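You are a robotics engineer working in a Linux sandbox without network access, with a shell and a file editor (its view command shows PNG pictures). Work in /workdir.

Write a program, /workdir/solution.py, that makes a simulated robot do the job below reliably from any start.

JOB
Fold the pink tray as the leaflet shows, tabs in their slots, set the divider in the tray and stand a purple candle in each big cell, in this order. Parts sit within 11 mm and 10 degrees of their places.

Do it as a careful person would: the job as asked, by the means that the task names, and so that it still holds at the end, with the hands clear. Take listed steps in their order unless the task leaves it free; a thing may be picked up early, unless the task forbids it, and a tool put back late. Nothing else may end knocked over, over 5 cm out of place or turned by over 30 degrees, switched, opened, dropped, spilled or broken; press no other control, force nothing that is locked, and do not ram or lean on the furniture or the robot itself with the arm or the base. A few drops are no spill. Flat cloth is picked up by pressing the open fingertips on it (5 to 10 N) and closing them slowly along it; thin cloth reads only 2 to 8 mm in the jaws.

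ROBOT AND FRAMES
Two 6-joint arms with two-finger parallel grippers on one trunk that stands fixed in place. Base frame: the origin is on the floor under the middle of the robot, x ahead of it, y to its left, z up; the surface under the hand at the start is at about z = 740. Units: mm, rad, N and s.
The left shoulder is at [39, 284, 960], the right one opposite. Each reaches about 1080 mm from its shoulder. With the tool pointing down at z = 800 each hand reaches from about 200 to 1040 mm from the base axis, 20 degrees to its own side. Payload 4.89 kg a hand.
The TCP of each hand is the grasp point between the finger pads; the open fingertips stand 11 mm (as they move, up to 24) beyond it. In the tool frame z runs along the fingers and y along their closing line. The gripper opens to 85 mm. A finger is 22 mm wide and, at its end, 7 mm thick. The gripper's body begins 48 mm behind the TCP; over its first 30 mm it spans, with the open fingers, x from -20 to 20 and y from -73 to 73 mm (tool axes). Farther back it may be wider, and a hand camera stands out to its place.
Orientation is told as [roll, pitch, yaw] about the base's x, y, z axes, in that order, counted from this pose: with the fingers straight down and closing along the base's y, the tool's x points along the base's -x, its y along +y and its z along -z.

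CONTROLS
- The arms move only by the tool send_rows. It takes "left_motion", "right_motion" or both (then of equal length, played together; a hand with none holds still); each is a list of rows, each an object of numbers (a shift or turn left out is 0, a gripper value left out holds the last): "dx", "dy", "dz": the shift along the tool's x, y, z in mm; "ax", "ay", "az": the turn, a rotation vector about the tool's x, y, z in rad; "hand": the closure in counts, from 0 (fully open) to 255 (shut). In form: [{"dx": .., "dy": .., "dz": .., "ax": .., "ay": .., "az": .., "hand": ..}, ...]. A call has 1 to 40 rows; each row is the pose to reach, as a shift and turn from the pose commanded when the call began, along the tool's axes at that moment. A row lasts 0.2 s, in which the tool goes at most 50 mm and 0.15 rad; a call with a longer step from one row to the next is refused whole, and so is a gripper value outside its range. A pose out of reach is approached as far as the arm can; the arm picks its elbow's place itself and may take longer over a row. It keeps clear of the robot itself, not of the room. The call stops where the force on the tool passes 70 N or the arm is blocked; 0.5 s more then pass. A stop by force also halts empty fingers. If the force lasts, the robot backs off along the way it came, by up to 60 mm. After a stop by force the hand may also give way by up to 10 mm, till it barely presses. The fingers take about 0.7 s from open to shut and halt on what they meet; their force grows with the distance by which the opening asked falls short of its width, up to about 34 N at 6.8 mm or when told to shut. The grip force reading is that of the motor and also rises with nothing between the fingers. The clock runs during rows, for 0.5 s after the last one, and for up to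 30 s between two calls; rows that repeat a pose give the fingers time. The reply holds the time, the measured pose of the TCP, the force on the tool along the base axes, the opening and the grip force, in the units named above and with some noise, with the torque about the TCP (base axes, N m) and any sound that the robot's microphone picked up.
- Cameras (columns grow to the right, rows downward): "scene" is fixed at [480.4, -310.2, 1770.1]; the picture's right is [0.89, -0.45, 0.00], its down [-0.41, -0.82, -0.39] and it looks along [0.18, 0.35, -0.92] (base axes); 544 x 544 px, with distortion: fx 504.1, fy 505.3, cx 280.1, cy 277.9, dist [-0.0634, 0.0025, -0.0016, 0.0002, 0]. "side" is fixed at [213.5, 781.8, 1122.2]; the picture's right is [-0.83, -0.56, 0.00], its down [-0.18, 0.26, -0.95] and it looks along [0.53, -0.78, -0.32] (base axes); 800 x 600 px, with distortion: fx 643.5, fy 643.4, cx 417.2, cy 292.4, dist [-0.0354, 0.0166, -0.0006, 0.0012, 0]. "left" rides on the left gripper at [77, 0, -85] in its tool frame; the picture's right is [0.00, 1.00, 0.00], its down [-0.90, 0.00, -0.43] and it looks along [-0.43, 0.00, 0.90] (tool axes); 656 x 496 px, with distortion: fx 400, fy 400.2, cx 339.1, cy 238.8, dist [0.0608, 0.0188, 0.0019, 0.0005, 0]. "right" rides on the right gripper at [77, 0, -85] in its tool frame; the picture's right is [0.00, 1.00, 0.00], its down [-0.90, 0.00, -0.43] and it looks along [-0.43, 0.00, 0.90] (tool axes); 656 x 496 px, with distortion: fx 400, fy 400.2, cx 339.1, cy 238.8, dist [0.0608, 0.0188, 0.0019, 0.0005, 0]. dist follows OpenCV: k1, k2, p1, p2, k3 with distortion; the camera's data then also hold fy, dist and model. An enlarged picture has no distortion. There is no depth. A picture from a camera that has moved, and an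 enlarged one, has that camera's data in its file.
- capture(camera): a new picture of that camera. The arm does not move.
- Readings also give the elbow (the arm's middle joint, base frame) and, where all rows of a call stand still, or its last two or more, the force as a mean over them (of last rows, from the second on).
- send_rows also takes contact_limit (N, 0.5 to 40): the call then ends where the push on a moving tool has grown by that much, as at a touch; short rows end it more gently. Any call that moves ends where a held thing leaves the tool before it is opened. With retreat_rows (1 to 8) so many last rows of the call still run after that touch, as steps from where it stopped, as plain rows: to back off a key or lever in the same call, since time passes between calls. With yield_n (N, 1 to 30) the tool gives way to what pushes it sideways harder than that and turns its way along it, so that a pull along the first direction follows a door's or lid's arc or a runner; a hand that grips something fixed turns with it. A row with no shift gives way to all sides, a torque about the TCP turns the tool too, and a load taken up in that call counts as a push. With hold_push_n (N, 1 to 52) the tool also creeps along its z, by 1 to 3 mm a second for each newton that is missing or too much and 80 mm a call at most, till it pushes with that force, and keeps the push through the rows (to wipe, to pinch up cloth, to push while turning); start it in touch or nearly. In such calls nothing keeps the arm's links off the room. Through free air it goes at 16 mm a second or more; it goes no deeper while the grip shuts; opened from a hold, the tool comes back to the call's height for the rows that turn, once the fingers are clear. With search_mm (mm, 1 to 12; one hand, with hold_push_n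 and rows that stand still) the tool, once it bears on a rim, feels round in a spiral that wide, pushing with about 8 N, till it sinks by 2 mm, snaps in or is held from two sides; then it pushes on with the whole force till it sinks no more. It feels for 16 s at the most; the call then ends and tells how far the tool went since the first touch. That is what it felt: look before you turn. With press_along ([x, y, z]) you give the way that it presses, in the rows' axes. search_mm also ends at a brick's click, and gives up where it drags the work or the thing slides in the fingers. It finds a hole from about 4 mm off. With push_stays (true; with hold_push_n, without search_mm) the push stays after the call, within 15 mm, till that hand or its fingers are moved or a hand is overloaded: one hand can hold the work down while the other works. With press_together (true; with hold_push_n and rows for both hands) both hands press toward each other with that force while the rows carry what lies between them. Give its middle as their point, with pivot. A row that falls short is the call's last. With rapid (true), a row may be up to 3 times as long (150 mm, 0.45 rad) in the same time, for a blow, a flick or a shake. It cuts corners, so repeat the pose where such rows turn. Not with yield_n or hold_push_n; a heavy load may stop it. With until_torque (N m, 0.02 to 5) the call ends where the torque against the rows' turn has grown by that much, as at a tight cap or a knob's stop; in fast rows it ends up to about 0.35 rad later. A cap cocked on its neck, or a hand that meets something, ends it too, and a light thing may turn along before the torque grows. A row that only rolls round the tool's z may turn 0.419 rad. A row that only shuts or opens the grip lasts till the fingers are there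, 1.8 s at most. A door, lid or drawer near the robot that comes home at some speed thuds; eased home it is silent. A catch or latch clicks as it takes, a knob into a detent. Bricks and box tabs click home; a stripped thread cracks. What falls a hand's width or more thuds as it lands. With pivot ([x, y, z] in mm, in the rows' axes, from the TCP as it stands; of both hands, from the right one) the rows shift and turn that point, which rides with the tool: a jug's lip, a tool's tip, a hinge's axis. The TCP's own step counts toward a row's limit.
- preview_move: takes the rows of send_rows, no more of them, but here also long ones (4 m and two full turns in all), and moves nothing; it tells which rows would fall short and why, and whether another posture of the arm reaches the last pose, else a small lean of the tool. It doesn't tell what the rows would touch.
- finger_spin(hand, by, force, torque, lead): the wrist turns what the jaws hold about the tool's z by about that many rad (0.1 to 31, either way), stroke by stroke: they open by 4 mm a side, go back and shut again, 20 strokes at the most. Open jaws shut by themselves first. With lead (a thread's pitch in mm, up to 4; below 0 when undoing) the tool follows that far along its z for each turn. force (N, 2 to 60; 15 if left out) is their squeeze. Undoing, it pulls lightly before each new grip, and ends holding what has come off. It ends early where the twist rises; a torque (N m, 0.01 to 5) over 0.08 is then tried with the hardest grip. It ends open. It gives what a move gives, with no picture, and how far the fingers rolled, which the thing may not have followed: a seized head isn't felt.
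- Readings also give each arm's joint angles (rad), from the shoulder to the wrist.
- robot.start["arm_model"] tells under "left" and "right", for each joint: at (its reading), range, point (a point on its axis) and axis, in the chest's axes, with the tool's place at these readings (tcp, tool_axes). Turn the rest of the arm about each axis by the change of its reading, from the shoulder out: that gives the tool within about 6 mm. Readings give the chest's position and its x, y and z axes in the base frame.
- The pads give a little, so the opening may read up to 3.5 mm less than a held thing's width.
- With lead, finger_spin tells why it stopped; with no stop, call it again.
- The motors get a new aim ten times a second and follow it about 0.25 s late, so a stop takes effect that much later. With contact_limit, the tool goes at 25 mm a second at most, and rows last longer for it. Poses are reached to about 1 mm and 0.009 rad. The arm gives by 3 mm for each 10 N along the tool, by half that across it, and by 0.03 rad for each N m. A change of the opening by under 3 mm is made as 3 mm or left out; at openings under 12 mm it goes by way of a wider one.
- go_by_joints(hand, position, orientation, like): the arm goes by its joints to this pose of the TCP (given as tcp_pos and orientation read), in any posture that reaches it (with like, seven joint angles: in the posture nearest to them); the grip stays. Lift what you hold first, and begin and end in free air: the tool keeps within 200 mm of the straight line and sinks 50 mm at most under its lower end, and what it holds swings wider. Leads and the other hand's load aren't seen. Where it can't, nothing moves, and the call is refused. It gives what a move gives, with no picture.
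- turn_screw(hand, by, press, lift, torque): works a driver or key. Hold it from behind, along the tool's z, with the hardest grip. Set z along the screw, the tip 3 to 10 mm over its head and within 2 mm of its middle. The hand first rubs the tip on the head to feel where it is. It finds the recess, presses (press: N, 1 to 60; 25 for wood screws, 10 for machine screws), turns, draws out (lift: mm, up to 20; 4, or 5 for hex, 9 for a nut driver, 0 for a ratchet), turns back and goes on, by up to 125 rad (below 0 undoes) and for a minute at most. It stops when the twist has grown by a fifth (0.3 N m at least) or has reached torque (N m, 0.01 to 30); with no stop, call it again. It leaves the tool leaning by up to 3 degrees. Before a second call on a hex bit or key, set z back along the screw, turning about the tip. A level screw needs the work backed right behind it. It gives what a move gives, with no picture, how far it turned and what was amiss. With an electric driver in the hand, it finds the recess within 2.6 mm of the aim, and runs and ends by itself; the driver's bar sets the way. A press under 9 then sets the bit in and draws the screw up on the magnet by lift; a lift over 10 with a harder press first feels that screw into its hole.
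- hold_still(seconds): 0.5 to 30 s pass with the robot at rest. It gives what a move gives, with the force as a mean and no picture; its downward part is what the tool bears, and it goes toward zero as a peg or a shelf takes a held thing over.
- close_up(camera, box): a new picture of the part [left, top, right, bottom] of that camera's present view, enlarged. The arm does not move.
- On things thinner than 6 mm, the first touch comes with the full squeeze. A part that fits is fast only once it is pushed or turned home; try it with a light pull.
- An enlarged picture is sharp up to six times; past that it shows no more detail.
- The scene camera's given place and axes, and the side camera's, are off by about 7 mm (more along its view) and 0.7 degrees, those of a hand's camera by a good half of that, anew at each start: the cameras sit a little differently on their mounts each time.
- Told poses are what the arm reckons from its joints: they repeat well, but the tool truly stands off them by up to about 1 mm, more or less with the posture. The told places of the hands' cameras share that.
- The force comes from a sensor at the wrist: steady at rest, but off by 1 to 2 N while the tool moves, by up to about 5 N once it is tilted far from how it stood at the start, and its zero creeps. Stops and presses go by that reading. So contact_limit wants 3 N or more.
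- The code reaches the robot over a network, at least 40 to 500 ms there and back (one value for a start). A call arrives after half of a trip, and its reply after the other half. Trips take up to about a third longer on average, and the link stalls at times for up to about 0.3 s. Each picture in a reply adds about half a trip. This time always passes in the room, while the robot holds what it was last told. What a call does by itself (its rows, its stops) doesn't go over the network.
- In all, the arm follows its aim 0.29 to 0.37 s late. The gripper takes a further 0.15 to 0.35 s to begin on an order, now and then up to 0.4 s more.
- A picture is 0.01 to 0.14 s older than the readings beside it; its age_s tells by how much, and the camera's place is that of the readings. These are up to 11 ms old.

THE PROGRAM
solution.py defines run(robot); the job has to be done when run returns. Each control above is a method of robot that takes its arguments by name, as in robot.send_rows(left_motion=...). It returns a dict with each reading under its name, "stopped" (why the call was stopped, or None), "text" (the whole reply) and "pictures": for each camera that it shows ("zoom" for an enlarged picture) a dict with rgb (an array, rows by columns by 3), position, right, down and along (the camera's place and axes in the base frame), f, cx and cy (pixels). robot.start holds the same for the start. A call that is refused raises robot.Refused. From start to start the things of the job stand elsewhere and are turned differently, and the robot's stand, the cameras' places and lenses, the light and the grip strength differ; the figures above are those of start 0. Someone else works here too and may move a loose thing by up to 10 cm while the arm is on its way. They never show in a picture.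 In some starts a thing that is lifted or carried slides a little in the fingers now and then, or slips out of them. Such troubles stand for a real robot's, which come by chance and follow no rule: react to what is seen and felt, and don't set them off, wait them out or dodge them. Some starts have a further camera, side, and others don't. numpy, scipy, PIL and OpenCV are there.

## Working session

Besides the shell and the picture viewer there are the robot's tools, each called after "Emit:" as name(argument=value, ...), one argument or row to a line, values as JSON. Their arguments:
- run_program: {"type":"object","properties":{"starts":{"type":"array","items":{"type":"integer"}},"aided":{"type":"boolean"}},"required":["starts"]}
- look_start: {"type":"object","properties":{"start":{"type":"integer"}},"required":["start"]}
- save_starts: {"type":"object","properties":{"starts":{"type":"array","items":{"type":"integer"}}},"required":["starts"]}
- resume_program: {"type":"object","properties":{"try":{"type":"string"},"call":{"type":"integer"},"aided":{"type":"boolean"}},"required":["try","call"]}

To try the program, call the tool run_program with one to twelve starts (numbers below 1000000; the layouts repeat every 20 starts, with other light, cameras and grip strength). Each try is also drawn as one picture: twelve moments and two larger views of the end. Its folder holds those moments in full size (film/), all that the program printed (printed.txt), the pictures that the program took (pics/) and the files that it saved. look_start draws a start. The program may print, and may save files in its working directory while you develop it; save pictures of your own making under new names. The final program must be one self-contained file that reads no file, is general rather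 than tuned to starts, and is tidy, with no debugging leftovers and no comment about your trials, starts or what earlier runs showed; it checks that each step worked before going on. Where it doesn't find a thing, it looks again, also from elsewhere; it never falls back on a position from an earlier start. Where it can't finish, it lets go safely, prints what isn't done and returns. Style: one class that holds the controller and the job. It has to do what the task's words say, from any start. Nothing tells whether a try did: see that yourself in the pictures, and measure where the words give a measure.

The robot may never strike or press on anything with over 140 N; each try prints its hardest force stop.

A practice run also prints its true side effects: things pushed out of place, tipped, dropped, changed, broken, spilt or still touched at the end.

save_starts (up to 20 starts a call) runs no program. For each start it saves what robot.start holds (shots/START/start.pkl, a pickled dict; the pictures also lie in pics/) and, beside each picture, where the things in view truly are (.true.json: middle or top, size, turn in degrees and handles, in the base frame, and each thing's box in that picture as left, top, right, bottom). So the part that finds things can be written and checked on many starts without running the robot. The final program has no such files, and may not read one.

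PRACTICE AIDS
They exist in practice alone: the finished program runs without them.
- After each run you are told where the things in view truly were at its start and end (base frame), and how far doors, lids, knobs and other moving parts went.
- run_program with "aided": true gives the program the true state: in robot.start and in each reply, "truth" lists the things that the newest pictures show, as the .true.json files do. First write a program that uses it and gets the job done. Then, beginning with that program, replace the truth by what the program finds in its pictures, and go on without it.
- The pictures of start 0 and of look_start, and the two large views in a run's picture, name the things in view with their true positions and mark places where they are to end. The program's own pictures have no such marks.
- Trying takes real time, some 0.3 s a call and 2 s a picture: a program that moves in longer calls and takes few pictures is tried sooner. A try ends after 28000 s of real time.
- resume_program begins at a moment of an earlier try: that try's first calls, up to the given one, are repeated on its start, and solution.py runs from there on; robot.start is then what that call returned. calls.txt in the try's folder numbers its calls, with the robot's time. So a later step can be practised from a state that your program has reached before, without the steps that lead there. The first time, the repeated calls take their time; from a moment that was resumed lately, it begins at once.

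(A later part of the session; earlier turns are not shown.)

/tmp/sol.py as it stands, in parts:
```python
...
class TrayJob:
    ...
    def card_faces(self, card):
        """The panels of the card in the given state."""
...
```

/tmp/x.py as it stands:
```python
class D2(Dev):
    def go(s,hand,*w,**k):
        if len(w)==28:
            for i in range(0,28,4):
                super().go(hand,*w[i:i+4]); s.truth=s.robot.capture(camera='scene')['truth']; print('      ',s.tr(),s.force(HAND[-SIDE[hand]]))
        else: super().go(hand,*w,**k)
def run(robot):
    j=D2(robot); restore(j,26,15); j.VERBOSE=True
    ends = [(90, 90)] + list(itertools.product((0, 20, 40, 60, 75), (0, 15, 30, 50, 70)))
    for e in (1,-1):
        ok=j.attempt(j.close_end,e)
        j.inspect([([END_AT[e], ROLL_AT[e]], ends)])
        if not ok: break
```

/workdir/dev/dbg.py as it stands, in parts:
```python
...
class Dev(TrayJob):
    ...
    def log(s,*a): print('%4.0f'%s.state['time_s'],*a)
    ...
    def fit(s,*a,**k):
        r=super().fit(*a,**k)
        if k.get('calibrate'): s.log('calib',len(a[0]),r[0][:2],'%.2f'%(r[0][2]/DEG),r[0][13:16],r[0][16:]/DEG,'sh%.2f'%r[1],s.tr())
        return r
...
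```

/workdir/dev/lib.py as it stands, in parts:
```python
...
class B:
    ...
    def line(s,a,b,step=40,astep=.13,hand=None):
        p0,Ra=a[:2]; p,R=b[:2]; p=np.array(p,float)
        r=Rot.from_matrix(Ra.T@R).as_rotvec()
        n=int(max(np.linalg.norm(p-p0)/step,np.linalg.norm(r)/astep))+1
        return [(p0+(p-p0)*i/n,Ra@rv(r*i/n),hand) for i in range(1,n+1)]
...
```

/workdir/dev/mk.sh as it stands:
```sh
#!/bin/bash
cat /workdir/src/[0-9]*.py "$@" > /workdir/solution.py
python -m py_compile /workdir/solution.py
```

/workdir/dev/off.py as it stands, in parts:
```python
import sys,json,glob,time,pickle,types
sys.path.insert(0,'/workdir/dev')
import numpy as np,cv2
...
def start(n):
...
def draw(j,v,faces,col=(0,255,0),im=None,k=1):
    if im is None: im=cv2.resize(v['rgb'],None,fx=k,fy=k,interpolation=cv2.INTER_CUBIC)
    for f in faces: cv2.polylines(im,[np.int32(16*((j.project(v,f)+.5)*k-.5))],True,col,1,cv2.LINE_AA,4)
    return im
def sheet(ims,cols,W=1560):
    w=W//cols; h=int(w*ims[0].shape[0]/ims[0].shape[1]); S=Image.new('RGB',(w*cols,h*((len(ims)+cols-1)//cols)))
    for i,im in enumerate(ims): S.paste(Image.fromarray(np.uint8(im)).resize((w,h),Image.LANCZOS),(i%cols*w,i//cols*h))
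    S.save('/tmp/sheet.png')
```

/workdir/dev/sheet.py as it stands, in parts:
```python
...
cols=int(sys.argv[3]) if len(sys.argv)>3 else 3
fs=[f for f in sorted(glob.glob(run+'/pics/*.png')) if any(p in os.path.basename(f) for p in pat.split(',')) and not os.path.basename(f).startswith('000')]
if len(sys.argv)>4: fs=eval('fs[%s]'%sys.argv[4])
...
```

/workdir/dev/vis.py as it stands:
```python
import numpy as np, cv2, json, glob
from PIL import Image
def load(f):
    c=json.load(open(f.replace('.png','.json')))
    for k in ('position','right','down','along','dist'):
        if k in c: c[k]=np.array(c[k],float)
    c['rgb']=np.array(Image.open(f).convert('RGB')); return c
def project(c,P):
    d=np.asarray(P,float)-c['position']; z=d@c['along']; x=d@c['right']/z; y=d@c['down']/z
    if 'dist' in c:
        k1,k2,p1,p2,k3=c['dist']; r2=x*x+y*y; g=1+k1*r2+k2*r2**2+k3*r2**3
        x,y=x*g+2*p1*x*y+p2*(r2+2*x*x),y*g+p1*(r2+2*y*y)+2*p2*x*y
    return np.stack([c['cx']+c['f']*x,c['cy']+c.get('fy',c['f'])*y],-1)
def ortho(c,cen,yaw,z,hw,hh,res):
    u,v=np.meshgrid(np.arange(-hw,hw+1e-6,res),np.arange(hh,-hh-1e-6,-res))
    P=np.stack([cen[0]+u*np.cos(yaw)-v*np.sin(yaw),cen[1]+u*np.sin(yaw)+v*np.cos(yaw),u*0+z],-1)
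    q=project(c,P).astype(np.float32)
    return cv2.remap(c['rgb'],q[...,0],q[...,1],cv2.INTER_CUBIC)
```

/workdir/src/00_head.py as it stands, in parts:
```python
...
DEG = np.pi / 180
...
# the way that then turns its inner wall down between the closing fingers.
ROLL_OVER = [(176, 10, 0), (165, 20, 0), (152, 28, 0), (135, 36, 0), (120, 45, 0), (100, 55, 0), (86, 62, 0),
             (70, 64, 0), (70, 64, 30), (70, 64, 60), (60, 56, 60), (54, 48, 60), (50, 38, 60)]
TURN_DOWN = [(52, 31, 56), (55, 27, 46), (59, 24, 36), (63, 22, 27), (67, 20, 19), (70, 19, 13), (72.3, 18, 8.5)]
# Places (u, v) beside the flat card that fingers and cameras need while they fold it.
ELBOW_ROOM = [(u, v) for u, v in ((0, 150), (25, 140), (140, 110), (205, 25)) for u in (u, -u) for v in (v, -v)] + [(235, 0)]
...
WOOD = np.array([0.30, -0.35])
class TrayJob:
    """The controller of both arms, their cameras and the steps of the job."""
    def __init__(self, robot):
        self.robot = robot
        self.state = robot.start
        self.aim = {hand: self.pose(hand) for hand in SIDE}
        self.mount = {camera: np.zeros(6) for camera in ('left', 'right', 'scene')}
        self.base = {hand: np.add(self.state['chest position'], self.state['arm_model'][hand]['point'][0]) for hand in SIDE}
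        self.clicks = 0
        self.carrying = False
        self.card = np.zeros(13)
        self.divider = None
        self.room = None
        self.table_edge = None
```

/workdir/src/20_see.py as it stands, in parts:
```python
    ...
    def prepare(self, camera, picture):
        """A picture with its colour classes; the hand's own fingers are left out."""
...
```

Emit:
resume_program(
  try="026_start17",
  call=116,
  aided=true,
)

```text
start 17: the program ran to its end; ended at 307 s after 26 calls; force stops 1, the hardest at 70 N; side effects: none; picture: runs/027_start17/film.png
truly, at the start (base frame, mm): pink tray middle [698.0, 60.0, 741.0], turned -23.0 degrees; card divider middle [614.0, -168.0, 762.0], turned 96.0 degrees; blossom candle middle [653.0, -342.0, 759.0], turned -6.0 degrees; blossom candle middle [756.0, -136.0, 773.0], turned 170.0 degrees; blossom candle middle [801.0, -261.0, 773.0], turned 42.0 degrees; pink tray left wall top middle [574.0, 114.0, 741.0], turned to -0.0 degrees (shut 90.0, open 0.0); pink tray left back ear middle [630.0, 174.0, 741.0], turned to 0.0 degrees (shut 90.0, open 0.0); pink tray left inner wall middle [551.0, 124.0, 741.0], turned to -0.0 degrees (shut 90.0, open 0.0); pink tray left outer wall middle [598.0, 103.0, 741.0], turned to 0.0 degrees (shut 90.0, open 0.0); pink tray left front ear middle [568.0, 31.0, 741.0], turned to -0.0 degrees (shut 90.0, open 0.0); pink tray back wall middle [730.0, 133.0, 741.0], turned to -0.0 degrees (shut 90.0, open 0.0); pink tray front wall middle [666.0, -13.0, 741.0], turned to -0.0 degrees (shut 90.0, open 0.0); candle board middle [715.0, -213.0, 746.0], turned -94.0 degrees; pink tray right back ear middle [828.0, 89.0, 741.0], turned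 to -0.0 degrees (shut 90.0, open 0.0); pink tray right outer wall middle [798.0, 16.0, 741.0], turned to 0.0 degrees (shut 90.0, open 0.0); pink tray right front ear middle [766.0, -54.0, 741.0], turned to -0.0 degrees (shut 90.0, open 0.0)
truly, at the end (base frame, mm): pink tray middle [614.0, 70.0, 741.0], turned 1.0 degrees; card divider middle [614.0, -168.0, 762.0], turned 96.0 degrees; blossom candle middle [653.0, -342.0, 759.0], turned -6.0 degrees; blossom candle middle [756.0, -136.0, 773.0], turned 170.0 degrees; blossom candle middle [801.0, -261.0, 773.0], turned 42.0 degrees; pink tray back wall middle [614.0, 130.0, 764.0], turned to 80.4 degrees (shut 90.0, open 0.0); pink tray front wall middle [615.0, 10.0, 764.0], turned to 80.4 degrees (shut 90.0, open 0.0); pink tray left back ear middle [527.0, 105.0, 767.0], turned to 82.6 degrees (shut 90.0, open 0.0); pink tray left front ear middle [529.0, 33.0, 767.0], turned to 85.0 degrees (shut 90.0, open 0.0); pink tray right back ear middle [700.0, 107.0, 767.0], turned to 82.2 degrees (shut 90.0, open 0.0); pink tray right front ear middle [702.0, 35.0, 767.0], turned to 81.3 degrees (shut 90.0, open 0.0); pink tray right inner wall middle [718.0, 71.0, 798.0], turned to 73.6 degrees (shut 90.0, open 0.0); pink tray right wall top middle [732.0, 71.0, 779.0], turned to 7.7 degrees (shut 90.0, open 0.0); pink tray right outer wall middle [715.0, 71.0, 759.0], turned to 49.4 degrees (shut 90.0, open 0.0); candle board middle [715.0, -213.0, 746.0], turned -94.0 degrees; pink tray left outer wall middle [505.0, 69.0, 741.0], turned to 0.9 degrees (shut 90.0, open 0.0)
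truly, parts that move: pink tray left wall top turns from 90 (shut) to 0 (open) degrees: -0 at the start, -0 to -0 on the way, -0 at the end; pink tray left back ear turns from 90 (shut) to 0 (open) degrees: 0 at the start, -2.5 to 152.3 on the way, 82.6 at the end; pink tray left inner wall turns from 90 (shut) to 0 (open) degrees: -0 at the start, -0 to -0 on the way, -0 at the end; pink tray left outer wall turns from 90 (shut) to 0 (open) degrees: 0 at the start, 0 to 0.9 on the way, 0.9 at the end; pink tray left front ear turns from 90 (shut) to 0 (open) degrees: -0 at the start, -5.3 to 152.2 on the way, 85 at the end; pink tray back wall turns from 90 (shut) to 0 (open) degrees: -0 at the start, -0 to 138.5 on the way, 80.4 at the end; pink tray front wall turns from 90 (shut) to 0 (open) degrees: -0 at the start, -0 to 139.9 on the way, 80.4 at the end; pink tray right back ear turns from 90 (shut) to 0 (open) degrees: -0 at the start, -2.5 to 152.7 on the way, 82.2 at the end
.3  0.7  0.2] w0.0 clk 0
 267    r [-35.3  -0.1   6. ] err [-0.5 -0.2 11.3] F [-6.1 -2.3 23.1] w0.0 clk 0
 267 card l [609.   69.3] 0.6 81 82 82 83 81 88 0 0 0 0 sh0.86 @610,69,741/1 bw=79 fw=80 lbe=83 lfe=85 rbe=82 rfe=81
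 270    l [207.7  -0.7 101. ] err [-1.5 -0.7  1. ] F [-0.3 -0.5 -0.4] w0.0 clk 0
 272    l [193.6  -0.5   0. ] err [-1.7 -0.5  1. ] F [-0.2  0.1  0.6] w0.0 clk 0
 274    l [188.2  -0.3   1.1] err [ 2.1 -0.2  2.1] F [10.6 -0.9  0. ] w0.0 clk 0
 277    l [184.4  -0.4  18.1] err [ 1.2 -0.3  3. ] F [8.  0.6 1. ] w0.0 clk 0
 280    l [149.3  -0.5  46.8] err [-1.5 -0.4  1. ] F [-0.1  0.4 -0.5] w0.0 clk 0
 281    l [195.7  -0.3  10.7] err [-1.3 -0.3  0.7] F [-0.8  0.  -0.4] w0.0 clk 0
 293    l [85.3  0.  39.7] err [-1.7  0.   1.7] F [-0.7 -0.7  0.9] w60.0 clk 0
 294    l [85.4  0.3 32.5] err [-1.6  0.3  1.5] F [-0.5 -0.5  1.1] w56.0 clk 0
       @610,69,741/1 bw=79 fw=79 lbe=83 lfe=85 rbe=90 rfe=90 riw=116 row=90 rwt=10 [-5.3 -1.5 23.1]
 296    l [82.9 -0.5 28.1] err [-2.1 -0.5  1. ] F [-1.3  0.1  0.1] w46.4 clk 0
       @610,69,741/1 bw=79 fw=79 lbe=83 lfe=85 rbe=90 rfe=90 riw=125 row=90 rwt=9 [-4.6 -1.4 23.3]
 298    l [81.6 -0.3 25.3] err [-2.3 -0.3  1.2] F [-3.5  0.4  0.1] w36.8 clk 0
       @610,69,741/1 bw=79 fw=80 lbe=83 lfe=85 rbe=90 rfe=90 riw=127 row=90 rwt=14 [-4.5 -1.2 22.9]
 299    l [80.3 -0.3 22.7] err [-3.  -0.3  0.7] F [-4.6 -1.3 -0.6] w27.3 clk 0
       @611,69,741/1 bw=80 fw=80 lbe=83 lfe=85 low=1 rbe=90 rfe=90 riw=127 row=90 rwt=21 [-3.6 -0.8 22.7]
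 300 STOP ['left'] stopped in row 3 (right hand): the force on the tool passed its limit at 70 N (the readings are from after the
 300    l [81.1  0.2 22. ] err [0. 0. 0.] F [0.2 0.2 1.1] w19.7 clk 0
close end: stopped in row 3 (right hand): the force on the tool passed its limit at 70 N (the readings are from after the stop); the commanded pose is now the measured one
 303    l [ 80.3  -0.1 118.3] err [-0.7 -0.2 -1.4] F [-0.5 -0.2 -0.5] w18.8 clk 0
 304    r [-33.3  -1.  119.4] err [ 0.4 -0.5 -0.7] F [-1.4  0.7 -0.6] w0.0 clk 0
 307    l [ -0.2 138.7 203. ] err [-0.1 -0.4 -0.8] F [ 0.2 -1.8  0.6] w85.3 clk 0
 307    r [   0.5 -138.9  203.1] err [ 0.6  0.1 -0.7] F [-1.6 -0.6 -0.2] w85.3 clk 0
 307 card lr [614.8  69.5] 0.7 81 83 83 82 85 82 50 0 42 0 sh0.70 @614,70,741/1 bw=80 fw=80 lbe=83 lfe=85 low=1 rbe=82 rfe=81 riw=74 row=49 rwt=8
 307 card lr [614.3  69.5] 0.8 81 83 82 83 85 83 49 0 34 0 sh0.75 @614,70,741/1 bw=80 fw=80 lbe=83 lfe=85 low=1 rbe=82 rfe=81 riw=74 row=49 rwt=8
```

```bash
cd /workdir; head -42 runs/027_start17/printed.txt | cut -c1-140
```

```text
 259 >> close_end 1
 262    r [-35.3  -0.   70. ] err [-0.2 -0.   0.4] F [-1.7  0.5  0.1] w0.0 clk 0
 265    r [-35.9  -0.1  13.9] err [-0.9 -0.1  0.3] F [-1.3  0.7  0.2] w0.0 clk 0
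 267    r [-35.3  -0.1   6. ] err [-0.5 -0.2 11.3] F [-6.1 -2.3 23.1] w0.0 clk 0
 267 card l [609.   69.3] 0.6 81 82 82 83 81 88 0 0 0 0 sh0.86 @610,69,741/1 bw=79 fw=80 lbe=83 lfe=85 rbe=82 rfe=81
 270    l [207.7  -0.7 101. ] err [-1.5 -0.7  1. ] F [-0.3 -0.5 -0.4] w0.0 clk 0
 272    l [193.6  -0.5   0. ] err [-1.7 -0.5  1. ] F [-0.2  0.1  0.6] w0.0 clk 0
 274    l [188.2  -0.3   1.1] err [ 2.1 -0.2  2.1] F [10.6 -0.9  0. ] w0.0 clk 0
 277    l [184.4  -0.4  18.1] err [ 1.2 -0.3  3. ] F [8.  0.6 1. ] w0.0 clk 0
 280    l [149.3  -0.5  46.8] err [-1.5 -0.4  1. ] F [-0.1  0.4 -0.5] w0.0 clk 0
 281    l [195.7  -0.3  10.7] err [-1.3 -0.3  0.7] F [-0.8  0.  -0.4] w0.0 clk 0
 293    l [85.3  0.  39.7] err [-1.7  0.   1.7] F [-0.7 -0.7  0.9] w60.0 clk 0
 294    l [85.4  0.3 32.5] err [-1.6  0.3  1.5] F [-0.5 -0.5  1.1] w56.0 clk 0
       @610,69,741/1 bw=79 fw=79 lbe=83 lfe=85 rbe=90 rfe=90 riw=116 row=90 rwt=10 [-5.3 -1.5 23.1]
 296    l [82.9 -0.5 28.1] err [-2.1 -0.5  1. ] F [-1.3  0.1  0.1] w46.4 clk 0
       @610,69,741/1 bw=79 fw=79 lbe=83 lfe=85 rbe=90 rfe=90 riw=125 row=90 rwt=9 [-4.6 -1.4 23.3]
 298    l [81.6 -0.3 25.3] err [-2.3 -0.3  1.2] F [-3.5  0.4  0.1] w36.8 clk 0
       @610,69,741/1 bw=79 fw=80 lbe=83 lfe=85 rbe=90 rfe=90 riw=127 row=90 rwt=14 [-4.5 -1.2 22.9]
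 299    l [80.3 -0.3 22.7] err [-3.  -0.3  0.7] F [-4.6 -1.3 -0.6] w27.3 clk 0
       @611,69,741/1 bw=80 fw=80 lbe=83 lfe=85 low=1 rbe=90 rfe=90 riw=127 row=90 rwt=21 [-3.6 -0.8 22.7]
 300 STOP ['left'] stopped in row 3 (right hand): the force on the tool passed its limit at 70 N (the readings are from after the
 300    l [81.1  0.2 22. ] err [0. 0. 0.] F [0.2 0.2 1.1] w19.7 clk 0
close end: stopped in row 3 (right hand): the force on the tool passed its limit at 70 N (the readings are from after the stop); the command
 303    l [ 80.3  -0.1 118.3] err [-0.7 -0.2 -1.4] F [-0.5 -0.2 -0.5] w18.8 clk 0
 304    r [-33.3  -1.  119.4] err [ 0.4 -0.5 -0.7] F [-1.4  0.7 -0.6] w0.0 clk 0
 307    l [ -0.2 138.7 203. ] err [-0.1 -0.4 -0.8] F [ 0.2 -1.8  0.6] w85.3 clk 0
 307    r [   0.5 -138.9  203.1] err [ 0.6  0.1 -0.7] F [-1.6 -0.6 -0.2] w85.3 clk 0
 307 card lr [614.8  69.5] 0.7 81 83 83 82 85 82 50 0 42 0 sh0.70 @614,70,741/1 bw=80 fw=80 lbe=83 lfe=85 low=1 rbe=82 rfe=81 riw=74 row=49 
 307 card lr [614.3  69.5] 0.8 81 83 82 83 85 83 49 0 34 0 sh0.75 @614,70,741/1 bw=80 fw=80 lbe=83 lfe=85 low=1 rbe=82 rfe=81 riw=74 row=49 
```

```bash
cd /workdir; for r in 024 026 027; do python - <<E
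import glob,os,pickle
d=glob.glob('/workdir/runs/${r}_*')[0]
fs=sorted(glob.glob(d+'/dump/*.pkl')); t0=os.path.getmtime(fs[0])
print([(int(pickle.load(open(f,'rb'))['state']['time_s']),int(os.path.getmtime(f)-t0)) for f in fs])
E
done
python - <<'E'
p='src/00_head.py'; s=open(p).read()
a=s.index('ROLL_OVER = '); b=s.index('# Places (u, v)')
s=s[:a]+'''ROLL_OVER = [(176, 10, 0), (165, 20, 0), (152, 28, 0), (135, 36, 0), (120, 45, 0), (100, 55, 0), (86, 62, 0),
             (70, 64, 0), (70, 64, 25), (70, 64, 50), (60, 56, 50), (54, 48, 50), (50, 38, 50)]
TURN_DOWN = [(50, 36, 38), (51, 32, 30), (55, 27, 26), (60, 24, 21), (64.5, 21, 16.5), (68.5, 19, 12.5), (72.3, 18, 8.5)]
'''+s[b:]
open(p,'w').write(s)
E
dev/mk.sh dev/dbg.py /tmp/x.py
```

```text
[(2, 0), (2, 1), (4, 4), (4, 6), (11, 17), (26, 42), (31, 49), (34, 55), (38, 61), (43, 68), (51, 80), (55, 84), (58, 90), (63, 98), (67, 104), (67, 105), (75, 119), (112, 198), (112, 199), (120, 212), (156, 294), (156, 296), (163, 307), (199, 388), (199, 390), (207, 404), (243, 485), (243, 486), (250, 500), (287, 579), (287, 580)]
[(68, 0), (68, 1), (76, 13), (117, 110), (117, 111), (126, 126), (166, 213), (166, 216), (174, 228), (213, 309), (213, 310), (220, 323), (259, 419), (259, 420), (267, 435), (302, 521), (302, 523), (310, 539), (338, 606), (338, 607), (348, 622), (353, 633), (353, 634), (362, 651), (390, 718), (390, 720), (399, 737), (450, 851), (450, 852)]
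[(267, 0), (307, 98), (307, 99)]
```

Emit:
resume_program(
  try="026_start17",
  call=116,
  aided=true,
)

```text
start 17: the program ran to its end; ended at 415 s after 86 calls; force stops 0; side effects: none; picture: runs/028_start17/film.png
truly, at the start (base frame, mm): pink tray middle [698.0, 60.0, 741.0], turned -23.0 degrees; card divider middle [614.0, -168.0, 762.0], turned 96.0 degrees; blossom candle middle [653.0, -342.0, 759.0], turned -6.0 degrees; blossom candle middle [756.0, -136.0, 773.0], turned 170.0 degrees; blossom candle middle [801.0, -261.0, 773.0], turned 42.0 degrees; pink tray left wall top middle [574.0, 114.0, 741.0], turned to -0.0 degrees (shut 90.0, open 0.0); pink tray left back ear middle [630.0, 174.0, 741.0], turned to 0.0 degrees (shut 90.0, open 0.0); pink tray left inner wall middle [551.0, 124.0, 741.0], turned to -0.0 degrees (shut 90.0, open 0.0); pink tray left outer wall middle [598.0, 103.0, 741.0], turned to 0.0 degrees (shut 90.0, open 0.0); pink tray left front ear middle [568.0, 31.0, 741.0], turned to -0.0 degrees (shut 90.0, open 0.0); pink tray back wall middle [730.0, 133.0, 741.0], turned to -0.0 degrees (shut 90.0, open 0.0); pink tray front wall middle [666.0, -13.0, 741.0], turned to -0.0 degrees (shut 90.0, open 0.0); candle board middle [715.0, -213.0, 746.0], turned -94.0 degrees; pink tray right back ear middle [828.0, 89.0, 741.0], turned to -0.0 degrees (shut 90.0, open 0.0); pink tray right outer wall middle [798.0, 16.0, 741.0], turned to 0.0 degrees (shut 90.0, open 0.0); pink tray right front ear middle [766.0, -54.0, 741.0], turned to -0.0 degrees (shut 90.0, open 0.0)
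truly, at the end (base frame, mm): pink tray middle [610.0, 71.0, 741.0], turned 1.0 degrees; card divider middle [614.0, -168.0, 762.0], turned 96.0 degrees; blossom candle middle [653.0, -342.0, 759.0], turned -6.0 degrees; blossom candle middle [756.0, -136.0, 773.0], turned 170.0 degrees; blossom candle middle [801.0, -261.0, 773.0], turned 42.0 degrees; pink tray back wall middle [609.0, 128.0, 765.0], turned to 89.4 degrees (shut 90.0, open 0.0); pink tray front wall middle [611.0, 15.0, 765.0], turned to 89.4 degrees (shut 90.0, open 0.0); pink tray left wall top middle [526.0, 70.0, 788.0], turned to 92.8 degrees (shut 90.0, open 0.0); pink tray right wall top middle [694.0, 73.0, 788.0], turned to 94.8 degrees (shut 90.0, open 0.0); pink tray left back ear middle [526.0, 102.0, 763.0], turned to 89.5 degrees (shut 90.0, open 0.0); pink tray left front ear middle [527.0, 37.0, 763.0], turned to 89.5 degrees (shut 90.0, open 0.0); pink tray right front ear middle [694.0, 41.0, 763.0], turned to 89.5 degrees (shut 90.0, open 0.0); pink tray right back ear middle [693.0, 105.0, 763.0], turned to 89.5 degrees (shut 90.0, open 0.0); pink tray left inner wall middle [529.0, 70.0, 765.0], turned to 86.3 degrees (shut 90.0, open 0.0); pink tray right inner wall middle [691.0, 73.0, 765.0], turned to 84.3 degrees (shut 90.0, open 0.0); pink tray left outer wall middle [524.0, 69.0, 765.0], turned to 89.4 degrees (shut 90.0, open 0.0)
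truly, parts that move: pink tray left wall top turns from 90 (shut) to 0 (open) degrees: -0 at the start, -1.1 to 94.2 on the way, 92.8 at the end; pink tray left back ear turns from 90 (shut) to 0 (open) degrees: 0 at the start, 0 to 90.1 on the way, 89.5 at the end; pink tray left inner wall turns from 90 (shut) to 0 (open) degrees: -0 at the start, -1.2 to 103.1 on the way, 86.3 at the end; pink tray left outer wall turns from 90 (shut) to 0 (open) degrees: 0 at the start, -0.2 to 90.6 on the way, 89.4 at the end; pink tray left front ear turns from 90 (shut) to 0 (open) degrees: -0 at the start, -0 to 90.1 on the way, 89.5 at the end; pink tray back wall turns from 90 (shut) to 0 (open) degrees: -0 at the start, -0 to 89.4 on the way, 89.4 at the end; pink tray front wall turns from 90 (shut) to 0 (open) degrees: -0 at the start, -0 to 89.4 on the way, 89.4 at the end; pink tray right back ear turns from 90 (shut) to 0 (open) degrees: -0 at the start, -0 to 90.6 on the way, 89.5 at the end
90 rfe=90 riw=84 row=89 rwt=95 [ 0.3 -0.1 28.1]
 381    r [-71.6   0.   30.7] err [ 1.4  0.1 -1.2] F [-0.4 -0.2  0.4] w29.6 clk 2
       @612,70,741/1 bw=87 lbe=89 lfe=89 liw=66 low=85 lwt=67 rbe=90 rfe=90 riw=84 row=89 rwt=95 [ 0.  -0.2 28.1]
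 383    r [-73.   -0.3  25.8] err [ 2.  -0.2 -1.2] F [ 1.1 -0.3  1.5] w26.7 clk 2
       @612,70,741/1 bw=87 lbe=89 lfe=89 liw=67 low=87 lwt=76 rbe=90 rfe=90 riw=84 row=89 rwt=95 [-0.2 -0.1 28.2]
 385    r [-75.9  -0.2  22.9] err [ 1.6 -0.1 -1.1] F [ 1.3 -0.5  0.6] w20.9 clk 2
       @612,70,741/1 bw=87 lbe=89 lfe=89 liw=80 low=88 lwt=75 rbe=90 rfe=90 riw=84 row=89 rwt=95 [ 0.   0.  28.4]
 387    r [-77.7  -0.1  20.2] err [ 2.  -0.  -0.8] F [ 1.1 -0.3  1.3] w15.9 clk 2
       @612,70,741/1 bw=87 lbe=89 lfe=89 liw=85 low=89 lwt=81 rbe=90 rfe=90 riw=84 row=89 rwt=95 [-0.2  0.  28.3]
 388    r [-78.    0.1  18.9] err [ 3.5  0.2 -0.1] F [ 5.7 -0.7  2.4] w12.8 clk 2
       @612,70,741/1 bw=87 lbe=89 lfe=89 liw=89 low=89 lwt=81 rbe=90 rfe=90 riw=84 row=89 rwt=95 [-0.3 -0.3 28.6]
 390    r [-78.6   0.   19.2] err [4.8 0.  1.2] F [7.4 0.2 3. ] w9.3 clk 2
       @612,70,741/1 bw=88 lbe=90 lfe=90 liw=101 low=89 lwt=74 rbe=90 rfe=90 riw=84 row=89 rwt=95 [-0.7 -0.4 28.6]
 392    l [ 34.    0.1 109.8] err [-0.4 -0.2 -0.2] F [-0.9 -1.2  0.2] w0.0 clk 2
 396    l [-82.7  30.4  62. ] err [-0.6 -1.2 -0.1] F [-0.3 -2.2  1.7] w0.0 clk 2
 398    l [-81.9  30.5  56.5] err [ 0.1 -0.9  7.2] F [-3.1 -3.  20.3] w0.0 clk 0
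 400    r [-81.6   0.   17.2] err [1.9 0.1 0.2] F [ 1.6 -0.5  4.7] w6.4 clk 0
 404    r [-81.4   0.2  15.5] err [ 1.6  0.3 -1.5] F [ 0.2 -0.1  0. ] w11.6 clk 2
 405    l [-80.8  31.1  54.9] err [ 1.1 -0.2 10.5] F [-2.1 -5.4 30.5] w0.0 clk 2
 407    r [-81.7   0.2  16. ] err [ 1.8  0.2 -1. ] F [2.7 0.  0.1] w6.4 clk 2
 410    l [-82.8 110.6 127.3] err [-0.8 -0.9  0.2] F [ 0.2 -1.6  1.8] w0.0 clk 2
 411    r [-82.  -0.  15.] err [ 1.  0. -2.] F [ 0.2 -0.2  0.1] w60.0 clk 2
 413    r [-81.1   0.5 124.2] err [ 1.9  0.5 -0.9] F [ 0.1 -0.5 -0.5] w60.0 clk 2
 415    l [  0.1 138.2 203.9] err [ 0.1 -0.8  0.1] F [-0.7 -0.5  0.2] w85.3 clk 2
 415    r [   1.3 -138.8  202.2] err [ 1.3  0.2 -1.5] F [-1.2  0.1 -0.3] w84.7 clk 2
 415 card lr [611.8  71.4] 1.7 90 91 83 85 81 85 92 87 90 90 sh0.92 @610,71,741/1 bw=89 fw=89 lbe=90 lfe=90 liw=86 low=89 lwt=93 rbe=90 rfe=90 riw=84 rwt=95
 415 card lr [612.   71.4] 1.6 90 91 83 85 81 85 92 87 90 90 sh0.94 @610,71,741/1 bw=89 fw=89 lbe=90 lfe=90 liw=86 low=89 lwt=93 rbe=90 rfe=90 riw=84 rwt=95
```

```bash
cd /workdir; sed -n 11,42p runs/028_start17/printed.txt | cut -c1-140
```

```text
 281    l [195.5  -0.3  10.9] err [-1.4 -0.3  0.9] F [-0.6 -0.1 -0.5] w0.0 clk 0
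 292    l [80.3 -0.2 39.2] err [-1.7 -0.2  1.2] F [-0.3  0.2  2. ] w49.9 clk 0
 294    l [74.5 -0.1 37.1] err [-1.5 -0.1  1.1] F [-0.4 -0.6  0.4] w38.0 clk 0
       @610,69,741/1 bw=79 fw=79 lbe=83 lfe=85 rbe=89 rfe=89 riw=110 row=87 rwt=9 [-5.  -0.8 22.8]
 296    l [71.9  0.  33.9] err [-1.1  0.   1.9] F [ 0.8 -0.4  1.7] w30.4 clk 0
       @610,69,741/1 bw=79 fw=79 lbe=83 lfe=85 rbe=90 rfe=90 riw=115 row=91 rwt=8 [-5.3 -1.1 22.9]
 298    l [75.   0.3 27.9] err [-0.   0.4  1.1] F [-0.4  0.   2.7] w24.4 clk 0
       @610,69,741/1 bw=79 fw=79 lbe=83 lfe=85 rbe=90 rfe=90 riw=127 row=90 rwt=11 [-8.5 -3.8 27.4]
 300    l [77.1  0.2 25.7] err [-0.3  0.3  1.7] F [-2.7  0.1  2.8] w20.0 clk 0
       @610,70,741/1 bw=80 fw=80 lbe=83 lfe=85 rbe=90 rfe=90 riw=127 row=90 rwt=20 [-7.9 -4.  27.2]
 302    l [79.3  0.  22.7] err [-0.5  0.1  1.7] F [-1.8  0.   3.6] w15.9 clk 0
       @610,70,741/1 bw=80 fw=80 lbe=83 lfe=85 rbe=90 rfe=90 riw=126 row=90 rwt=31 [-8.  -3.5 27.2]
 306    l [85.7  0.4 19.2] err [3.7 0.4 0.1] F [14.5 -0.6 -0.4] w6.1 clk 0
       @611,70,741/1 bw=82 fw=82 lbe=83 lfe=85 rbe=90 rfe=90 riw=124 row=90 rwt=45 [-7.8 -2.5 27.4]
 308    l [84.4 -0.  19.7] err [0.7 0.  1.7] F [4.8 0.5 2. ] w8.4 clk 0
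       @611,70,741/1 bw=82 fw=82 lbe=83 lfe=85 rbe=90 rfe=90 riw=126 row=90 rwt=48 [-6.6 -2.4 26.5]
 310    r [-33.    0.2 108.6] err [ 0.8  0.7 -1.4] F [-1.3  0.9 -0.7] w0.0 clk 0
 314    r [ 83.1 -30.9  60.9] err [ 1.1  0.7 -1.2] F [-2.8 -0.4  0.6] w0.0 clk 0
 316    r [ 84.1 -31.1  57.4] err [1.9 0.3 8.1] F [-5.2 -0.1 19.7] w0.0 clk 0
 318    l [83.6 -0.6 18.2] err [ 0.1 -0.6  1.2] F [4.  0.6 2.3] w6.4 clk 0
 321    l [82.4 -0.8 17.3] err [-0.5 -0.7  0.3] F [-1.4 -0.4 -0.6] w11.6 clk 0
 322    r [ 84.7 -31.1  56.3] err [ 2.5  0.3 12. ] F [-4.4 -1.5 26. ] w0.0 clk 0
 326    l [83.8 -0.9 16.5] err [ 0.4 -0.8 -0.5] F [ 1.5 -1.1 -0.6] w6.7 clk 0
 327    l [82.2 -1.  17. ] err [-0.7 -1.   0. ] F [-0.9 -0.5 -0.5] w11.9 clk 2
 329    r [ 85.1 -31.1  55. ] err [ 2.7  0.2 15.6] F [-4.1 -1.2 33.7] w0.0 clk 2
 331    l [83.7 -1.  17.4] err [ 0.3 -0.9  0.4] F [ 5.1 -4.2  0. ] w6.7 clk 2
 334    r [  82.9 -111.4  125.9] err [ 0.8  0.2 -1.2] F [-3.4  0.1 -0.2] w0.0 clk 2
 335    l [81.9 -0.8 16.5] err [-1.  -0.8 -0.4] F [-0.4 -0.5 -0.1] w59.7 clk 2
 337    l [ 82.3  -0.7 124.7] err [-0.6 -0.7 -0.3] F [-0.7 -0.4 -1. ] w59.7 clk 2
 339    l [ -0.2 138.3 204. ] err [-0.2 -0.8  0.2] F [ 0.3 -0.5  0.8] w85.3 clk 2
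 339    r [   0.6 -139.   203.3] err [ 0.5  0.  -0.5] F [-1.  -0.4  0. ] w85.3 clk 2
 339 card lr [607.9  70. ] 1.1 89 89 80 85 81 85 89 0 90 0 sh0.75 @609,70,741/1 bw=87 fw=87 lbe=83 lfe=85 rbe=90 rfe=90 riw=84 row=89 rwt=95
```

```bash
cd /workdir; ls -l --time-style=full-iso runs/023_start19/pics/00[16]*.png runs/023_start19/pics/035*.png runs/023_start14/pics/00[16]*.png runs/023_start14/pics/03*.png | cut -c30-; ls runs/028_start17/pics | grep png | tail -5; sed -n 43,56p runs/028_start17/printed.txt | cut -c1-140; cat > dev/rv.py <<'E'
import sys; sys.path.insert(0,'/workdir/dev')
from off import *
def views(run):
    """all dumped views of a run: list of (job-with-state, view, dump)"""
    d=glob.glob('/workdir/runs/%s*'%run)[0]; out=[]
    pics=[f for f in sorted(glob.glob(d+'/pics/*.png')) if not f.split('/')[-1].startswith('000')]
    J=[(f,json.load(open(f.replace('.png','.json')))) for f in pics]
    st=pickle.load(open('/workdir/shots/0/start.pkl','rb'))
    for f in sorted(glob.glob(d+'/dump/*.pkl')):
        D=pickle.load(open(f,'rb'))
        m=[p for p,c in J if np.allclose(c['position'],D['picture']['position'],atol=1e-6) and np.allclose(c['along'],D['picture']['along'],atol=1e-9)]
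        D['png']=m[0]; J=[x for x in J if x[0]!=m[0]]
        out.append(D)
    return out
def job(D):
    st=pickle.load(open('/workdir/shots/0/start.pkl','rb')); j=TrayJob(types.SimpleNamespace(start=st))
    j.card=D['card'].copy(); j.mount={k:m.copy() for k,m in D['mount'].items()}; return j
def view(j,D):
    j.state=dict(j.state,**D['state']); p=dict(D['picture'],rgb=np.array(Image.open(D['png']).convert('RGB')))
    v=j.prepare(D['camera'],p); v['rgb']=p['rgb']; return v
E
cat > /tmp/a.py <<'E'
import sys; sys.path.insert(0,'/workdir/dev')
from rv import *
Ds=views('028'); ims=[]
for D in Ds[-3:]+[views('024')[13]]:
    j=job(D); v=view(j,D)
    if D in Ds[-2:]: j.card[3:]=np.r_[[89.4]*8,90,90]*DEG
    c,sh=j.fit([v],j.card_faces,'not wood',j.card,np.r_[10,10,.1,np.zeros(10)]); print(c[:2],c[2]/DEG,sh)
    ims.append(draw(j,v,j.card_faces(c),k=2)[150:750,200:1150])
sheet(ims,2)
E
sed -i 's/if D in Ds\[-2:\]/if any(D is x for x in Ds[-2:])/' /tmp/a.py; python /tmp/a.py
```

```text
91 1970-01-01 00:00:00.000000000 +0000 runs/023_start14/pics/001_scene.png
19 1970-01-01 00:00:00.000000000 +0000 runs/023_start14/pics/006_right.png
99 1970-01-01 00:00:00.000000000 +0000 runs/023_start14/pics/034_side.png
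22 1970-01-01 00:00:00.000000000 +0000 runs/023_start19/pics/001_scene.png
38 1970-01-01 00:00:00.000000000 +0000 runs/023_start19/pics/006_right.png
04 1970-01-01 00:00:00.000000000 +0000 runs/023_start19/pics/035_side.png
220_scene.png
222_scene.png
224_scene.png
237_left.png
238_right.png
 339 card lr [607.6  70. ] 1.1 89 89 79 86 80 85 89 0 90 0 sh0.75 @609,70,741/1 bw=87 fw=87 lbe=83 lfe=85 rbe=90 rfe=90 riw=84 row=89 rwt=95
 339 >> close_end -1
 342    l [34.6 -0.7 69.3] err [-0.4 -0.7 -0.4] F [-1.2  0.1  1. ] w0.0 clk 2
 346    l [34.7 -0.6 13.9] err [-0.3 -0.6  0.2] F [-1.  -1.3  0.6] w0.0 clk 2
 348    l [34.6 -0.6  5.9] err [-0.5 -0.6 11.3] F [-9.8  1.3 30.5] w0.0 clk 2
 348 card r [608.3  69.5] 1.5 88 89 81 85 80 85 89 0 90 0 sh0.77 @609,70,741/1 bw=87 fw=87 lbe=83 lfe=85 rbe=90 rfe=90 riw=84 row=89 rwt=95
 351    r [-208.4    0.1   98.8] err [ 0.9  0.1 -1.2] F [-0.6 -0.1 -0.6] w0.0 clk 2
 354    r [-193.7   -0.2   -2.2] err [ 1.6 -0.2 -1.2] F [-0.5 -0.2  0.4] w0.0 clk 2
 356    r [-187.3   -0.2   -2.7] err [-1.3 -0.1 -1.7] F [-6.8 -1.   0.2] w0.0 clk 2
 357    r [-186.4   -0.2   -3.3] err [-2.3 -0.1 -2.3] F [-9.2 -1.5 -0.1] w0.0 clk 2
 358    r [-185.3   -0.5   -3.1] err [-2.5 -0.4 -2.1] F [-9.3 -0.1 -0.3] w0.0 clk 2
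 360    r [-184.7   -0.3   -3. ] err [-3.1 -0.2 -2. ] F [-11.1  -0.   -0.6] w0.0 clk 2
 363    r [-180.     0.2   14. ] err [-1.3  0.3 -1.1] F [-7.6 -1.1  1.3] w0.0 clk 2
 365    r [-149.6   -0.2   45.2] err [ 1.3 -0.1 -0.6] F [-1.8 -1.7  0.8] w0.0 clk 2
[608.1  69.6] 1.4917161637905554 0.7676348547717843
[609.4  71.8] 1.236492092848777 0.9117647058823529
[610.5  71.3] 1.7356388371343703 0.9516129032258065
[609.7  70.2] 0.8363440910319166 0.4595744680851064
```

View /tmp/sheet.png

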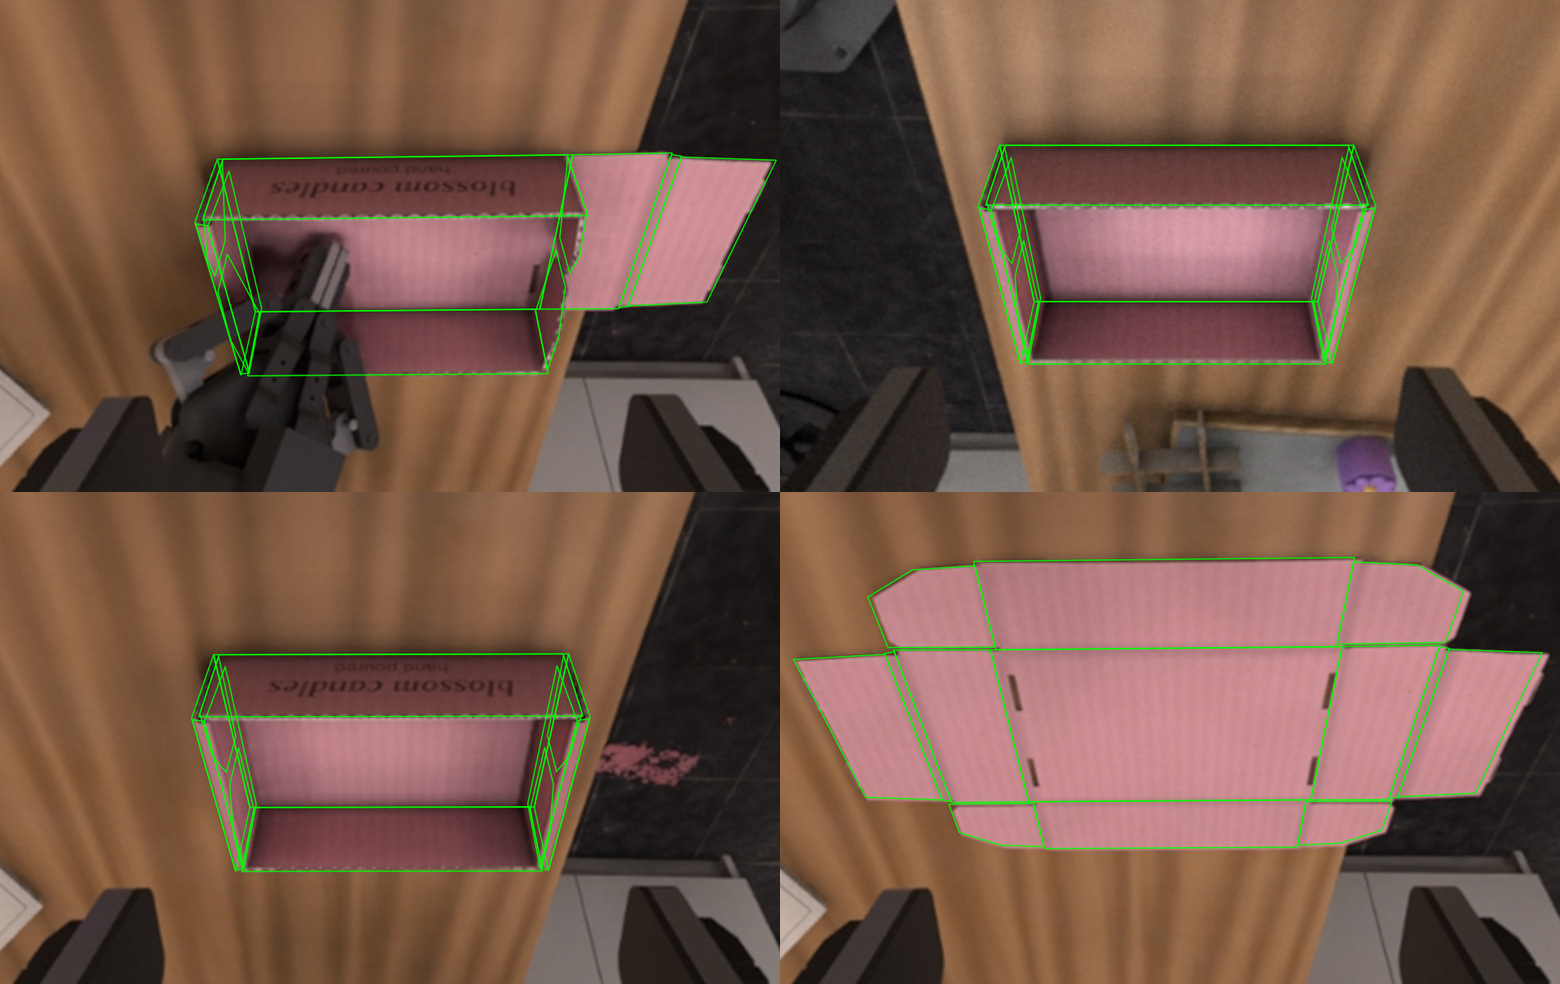

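```bash
cd /workdir; cat > /tmp/a.py <<'E'
import sys; sys.path.insert(0,'/workdir/dev')
from rv import *
fs=['runs/028_start17/pics/237_left.png','runs/028_start17/pics/238_right.png','runs/023_start19/pics/006_right.png','runs/023_start14/pics/006_right.png']
ims=[]
for f in fs:
    rgb=cv2.GaussianBlur(np.array(Image.open(f).convert('RGB')).astype(np.float32),(0,0),.8)+2
    t=np.log(rgb[...,[0,2]]/rgb[...,[1]])-WOOD; ok=rgb.max(2)>30
    H,_,_=np.histogram2d(t[ok][:,1],t[ok][:,0],bins=(220,130),range=((-1.0,1.2),(-.6,.7)))
    im=np.uint8(np.clip(np.log1p(H)*45,0,255))[::-1]; im=cv2.resize(np.dstack([im]*3),None,fx=3,fy=3,interpolation=cv2.INTER_NEAREST)
    for b in np.arange(-.8,1.2,.2): y=int((1.2-b)*300); cv2.line(im,(0,y),(390,y),(90,60,0)); cv2.putText(im,'%.1f'%b,(0,y),0,.4,(255,255,0))
    for a in np.arange(-.4,.7,.2): x=int((a+.6)*300); cv2.line(im,(x,0),(x,660),(90,60,0)); cv2.putText(im,'%.1f'%a,(x,650),0,.4,(255,255,0))
    ims.append(im)
top=np.hstack(ims)
c=[np.array(Image.open(f).convert('RGB').crop(b).resize((390,390),Image.BICUBIC)) for f,b in ((fs[2],(345,175,430,260)),(fs[3],(170,195,255,280)),(fs[3],(330,75,435,180)),(fs[3],(485,140,595,250)))]
Image.fromarray(np.vstack([top,np.hstack(c)])).save('/tmp/sheet.png')
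E
python /tmp/a.py
```

```text
(no output)
```

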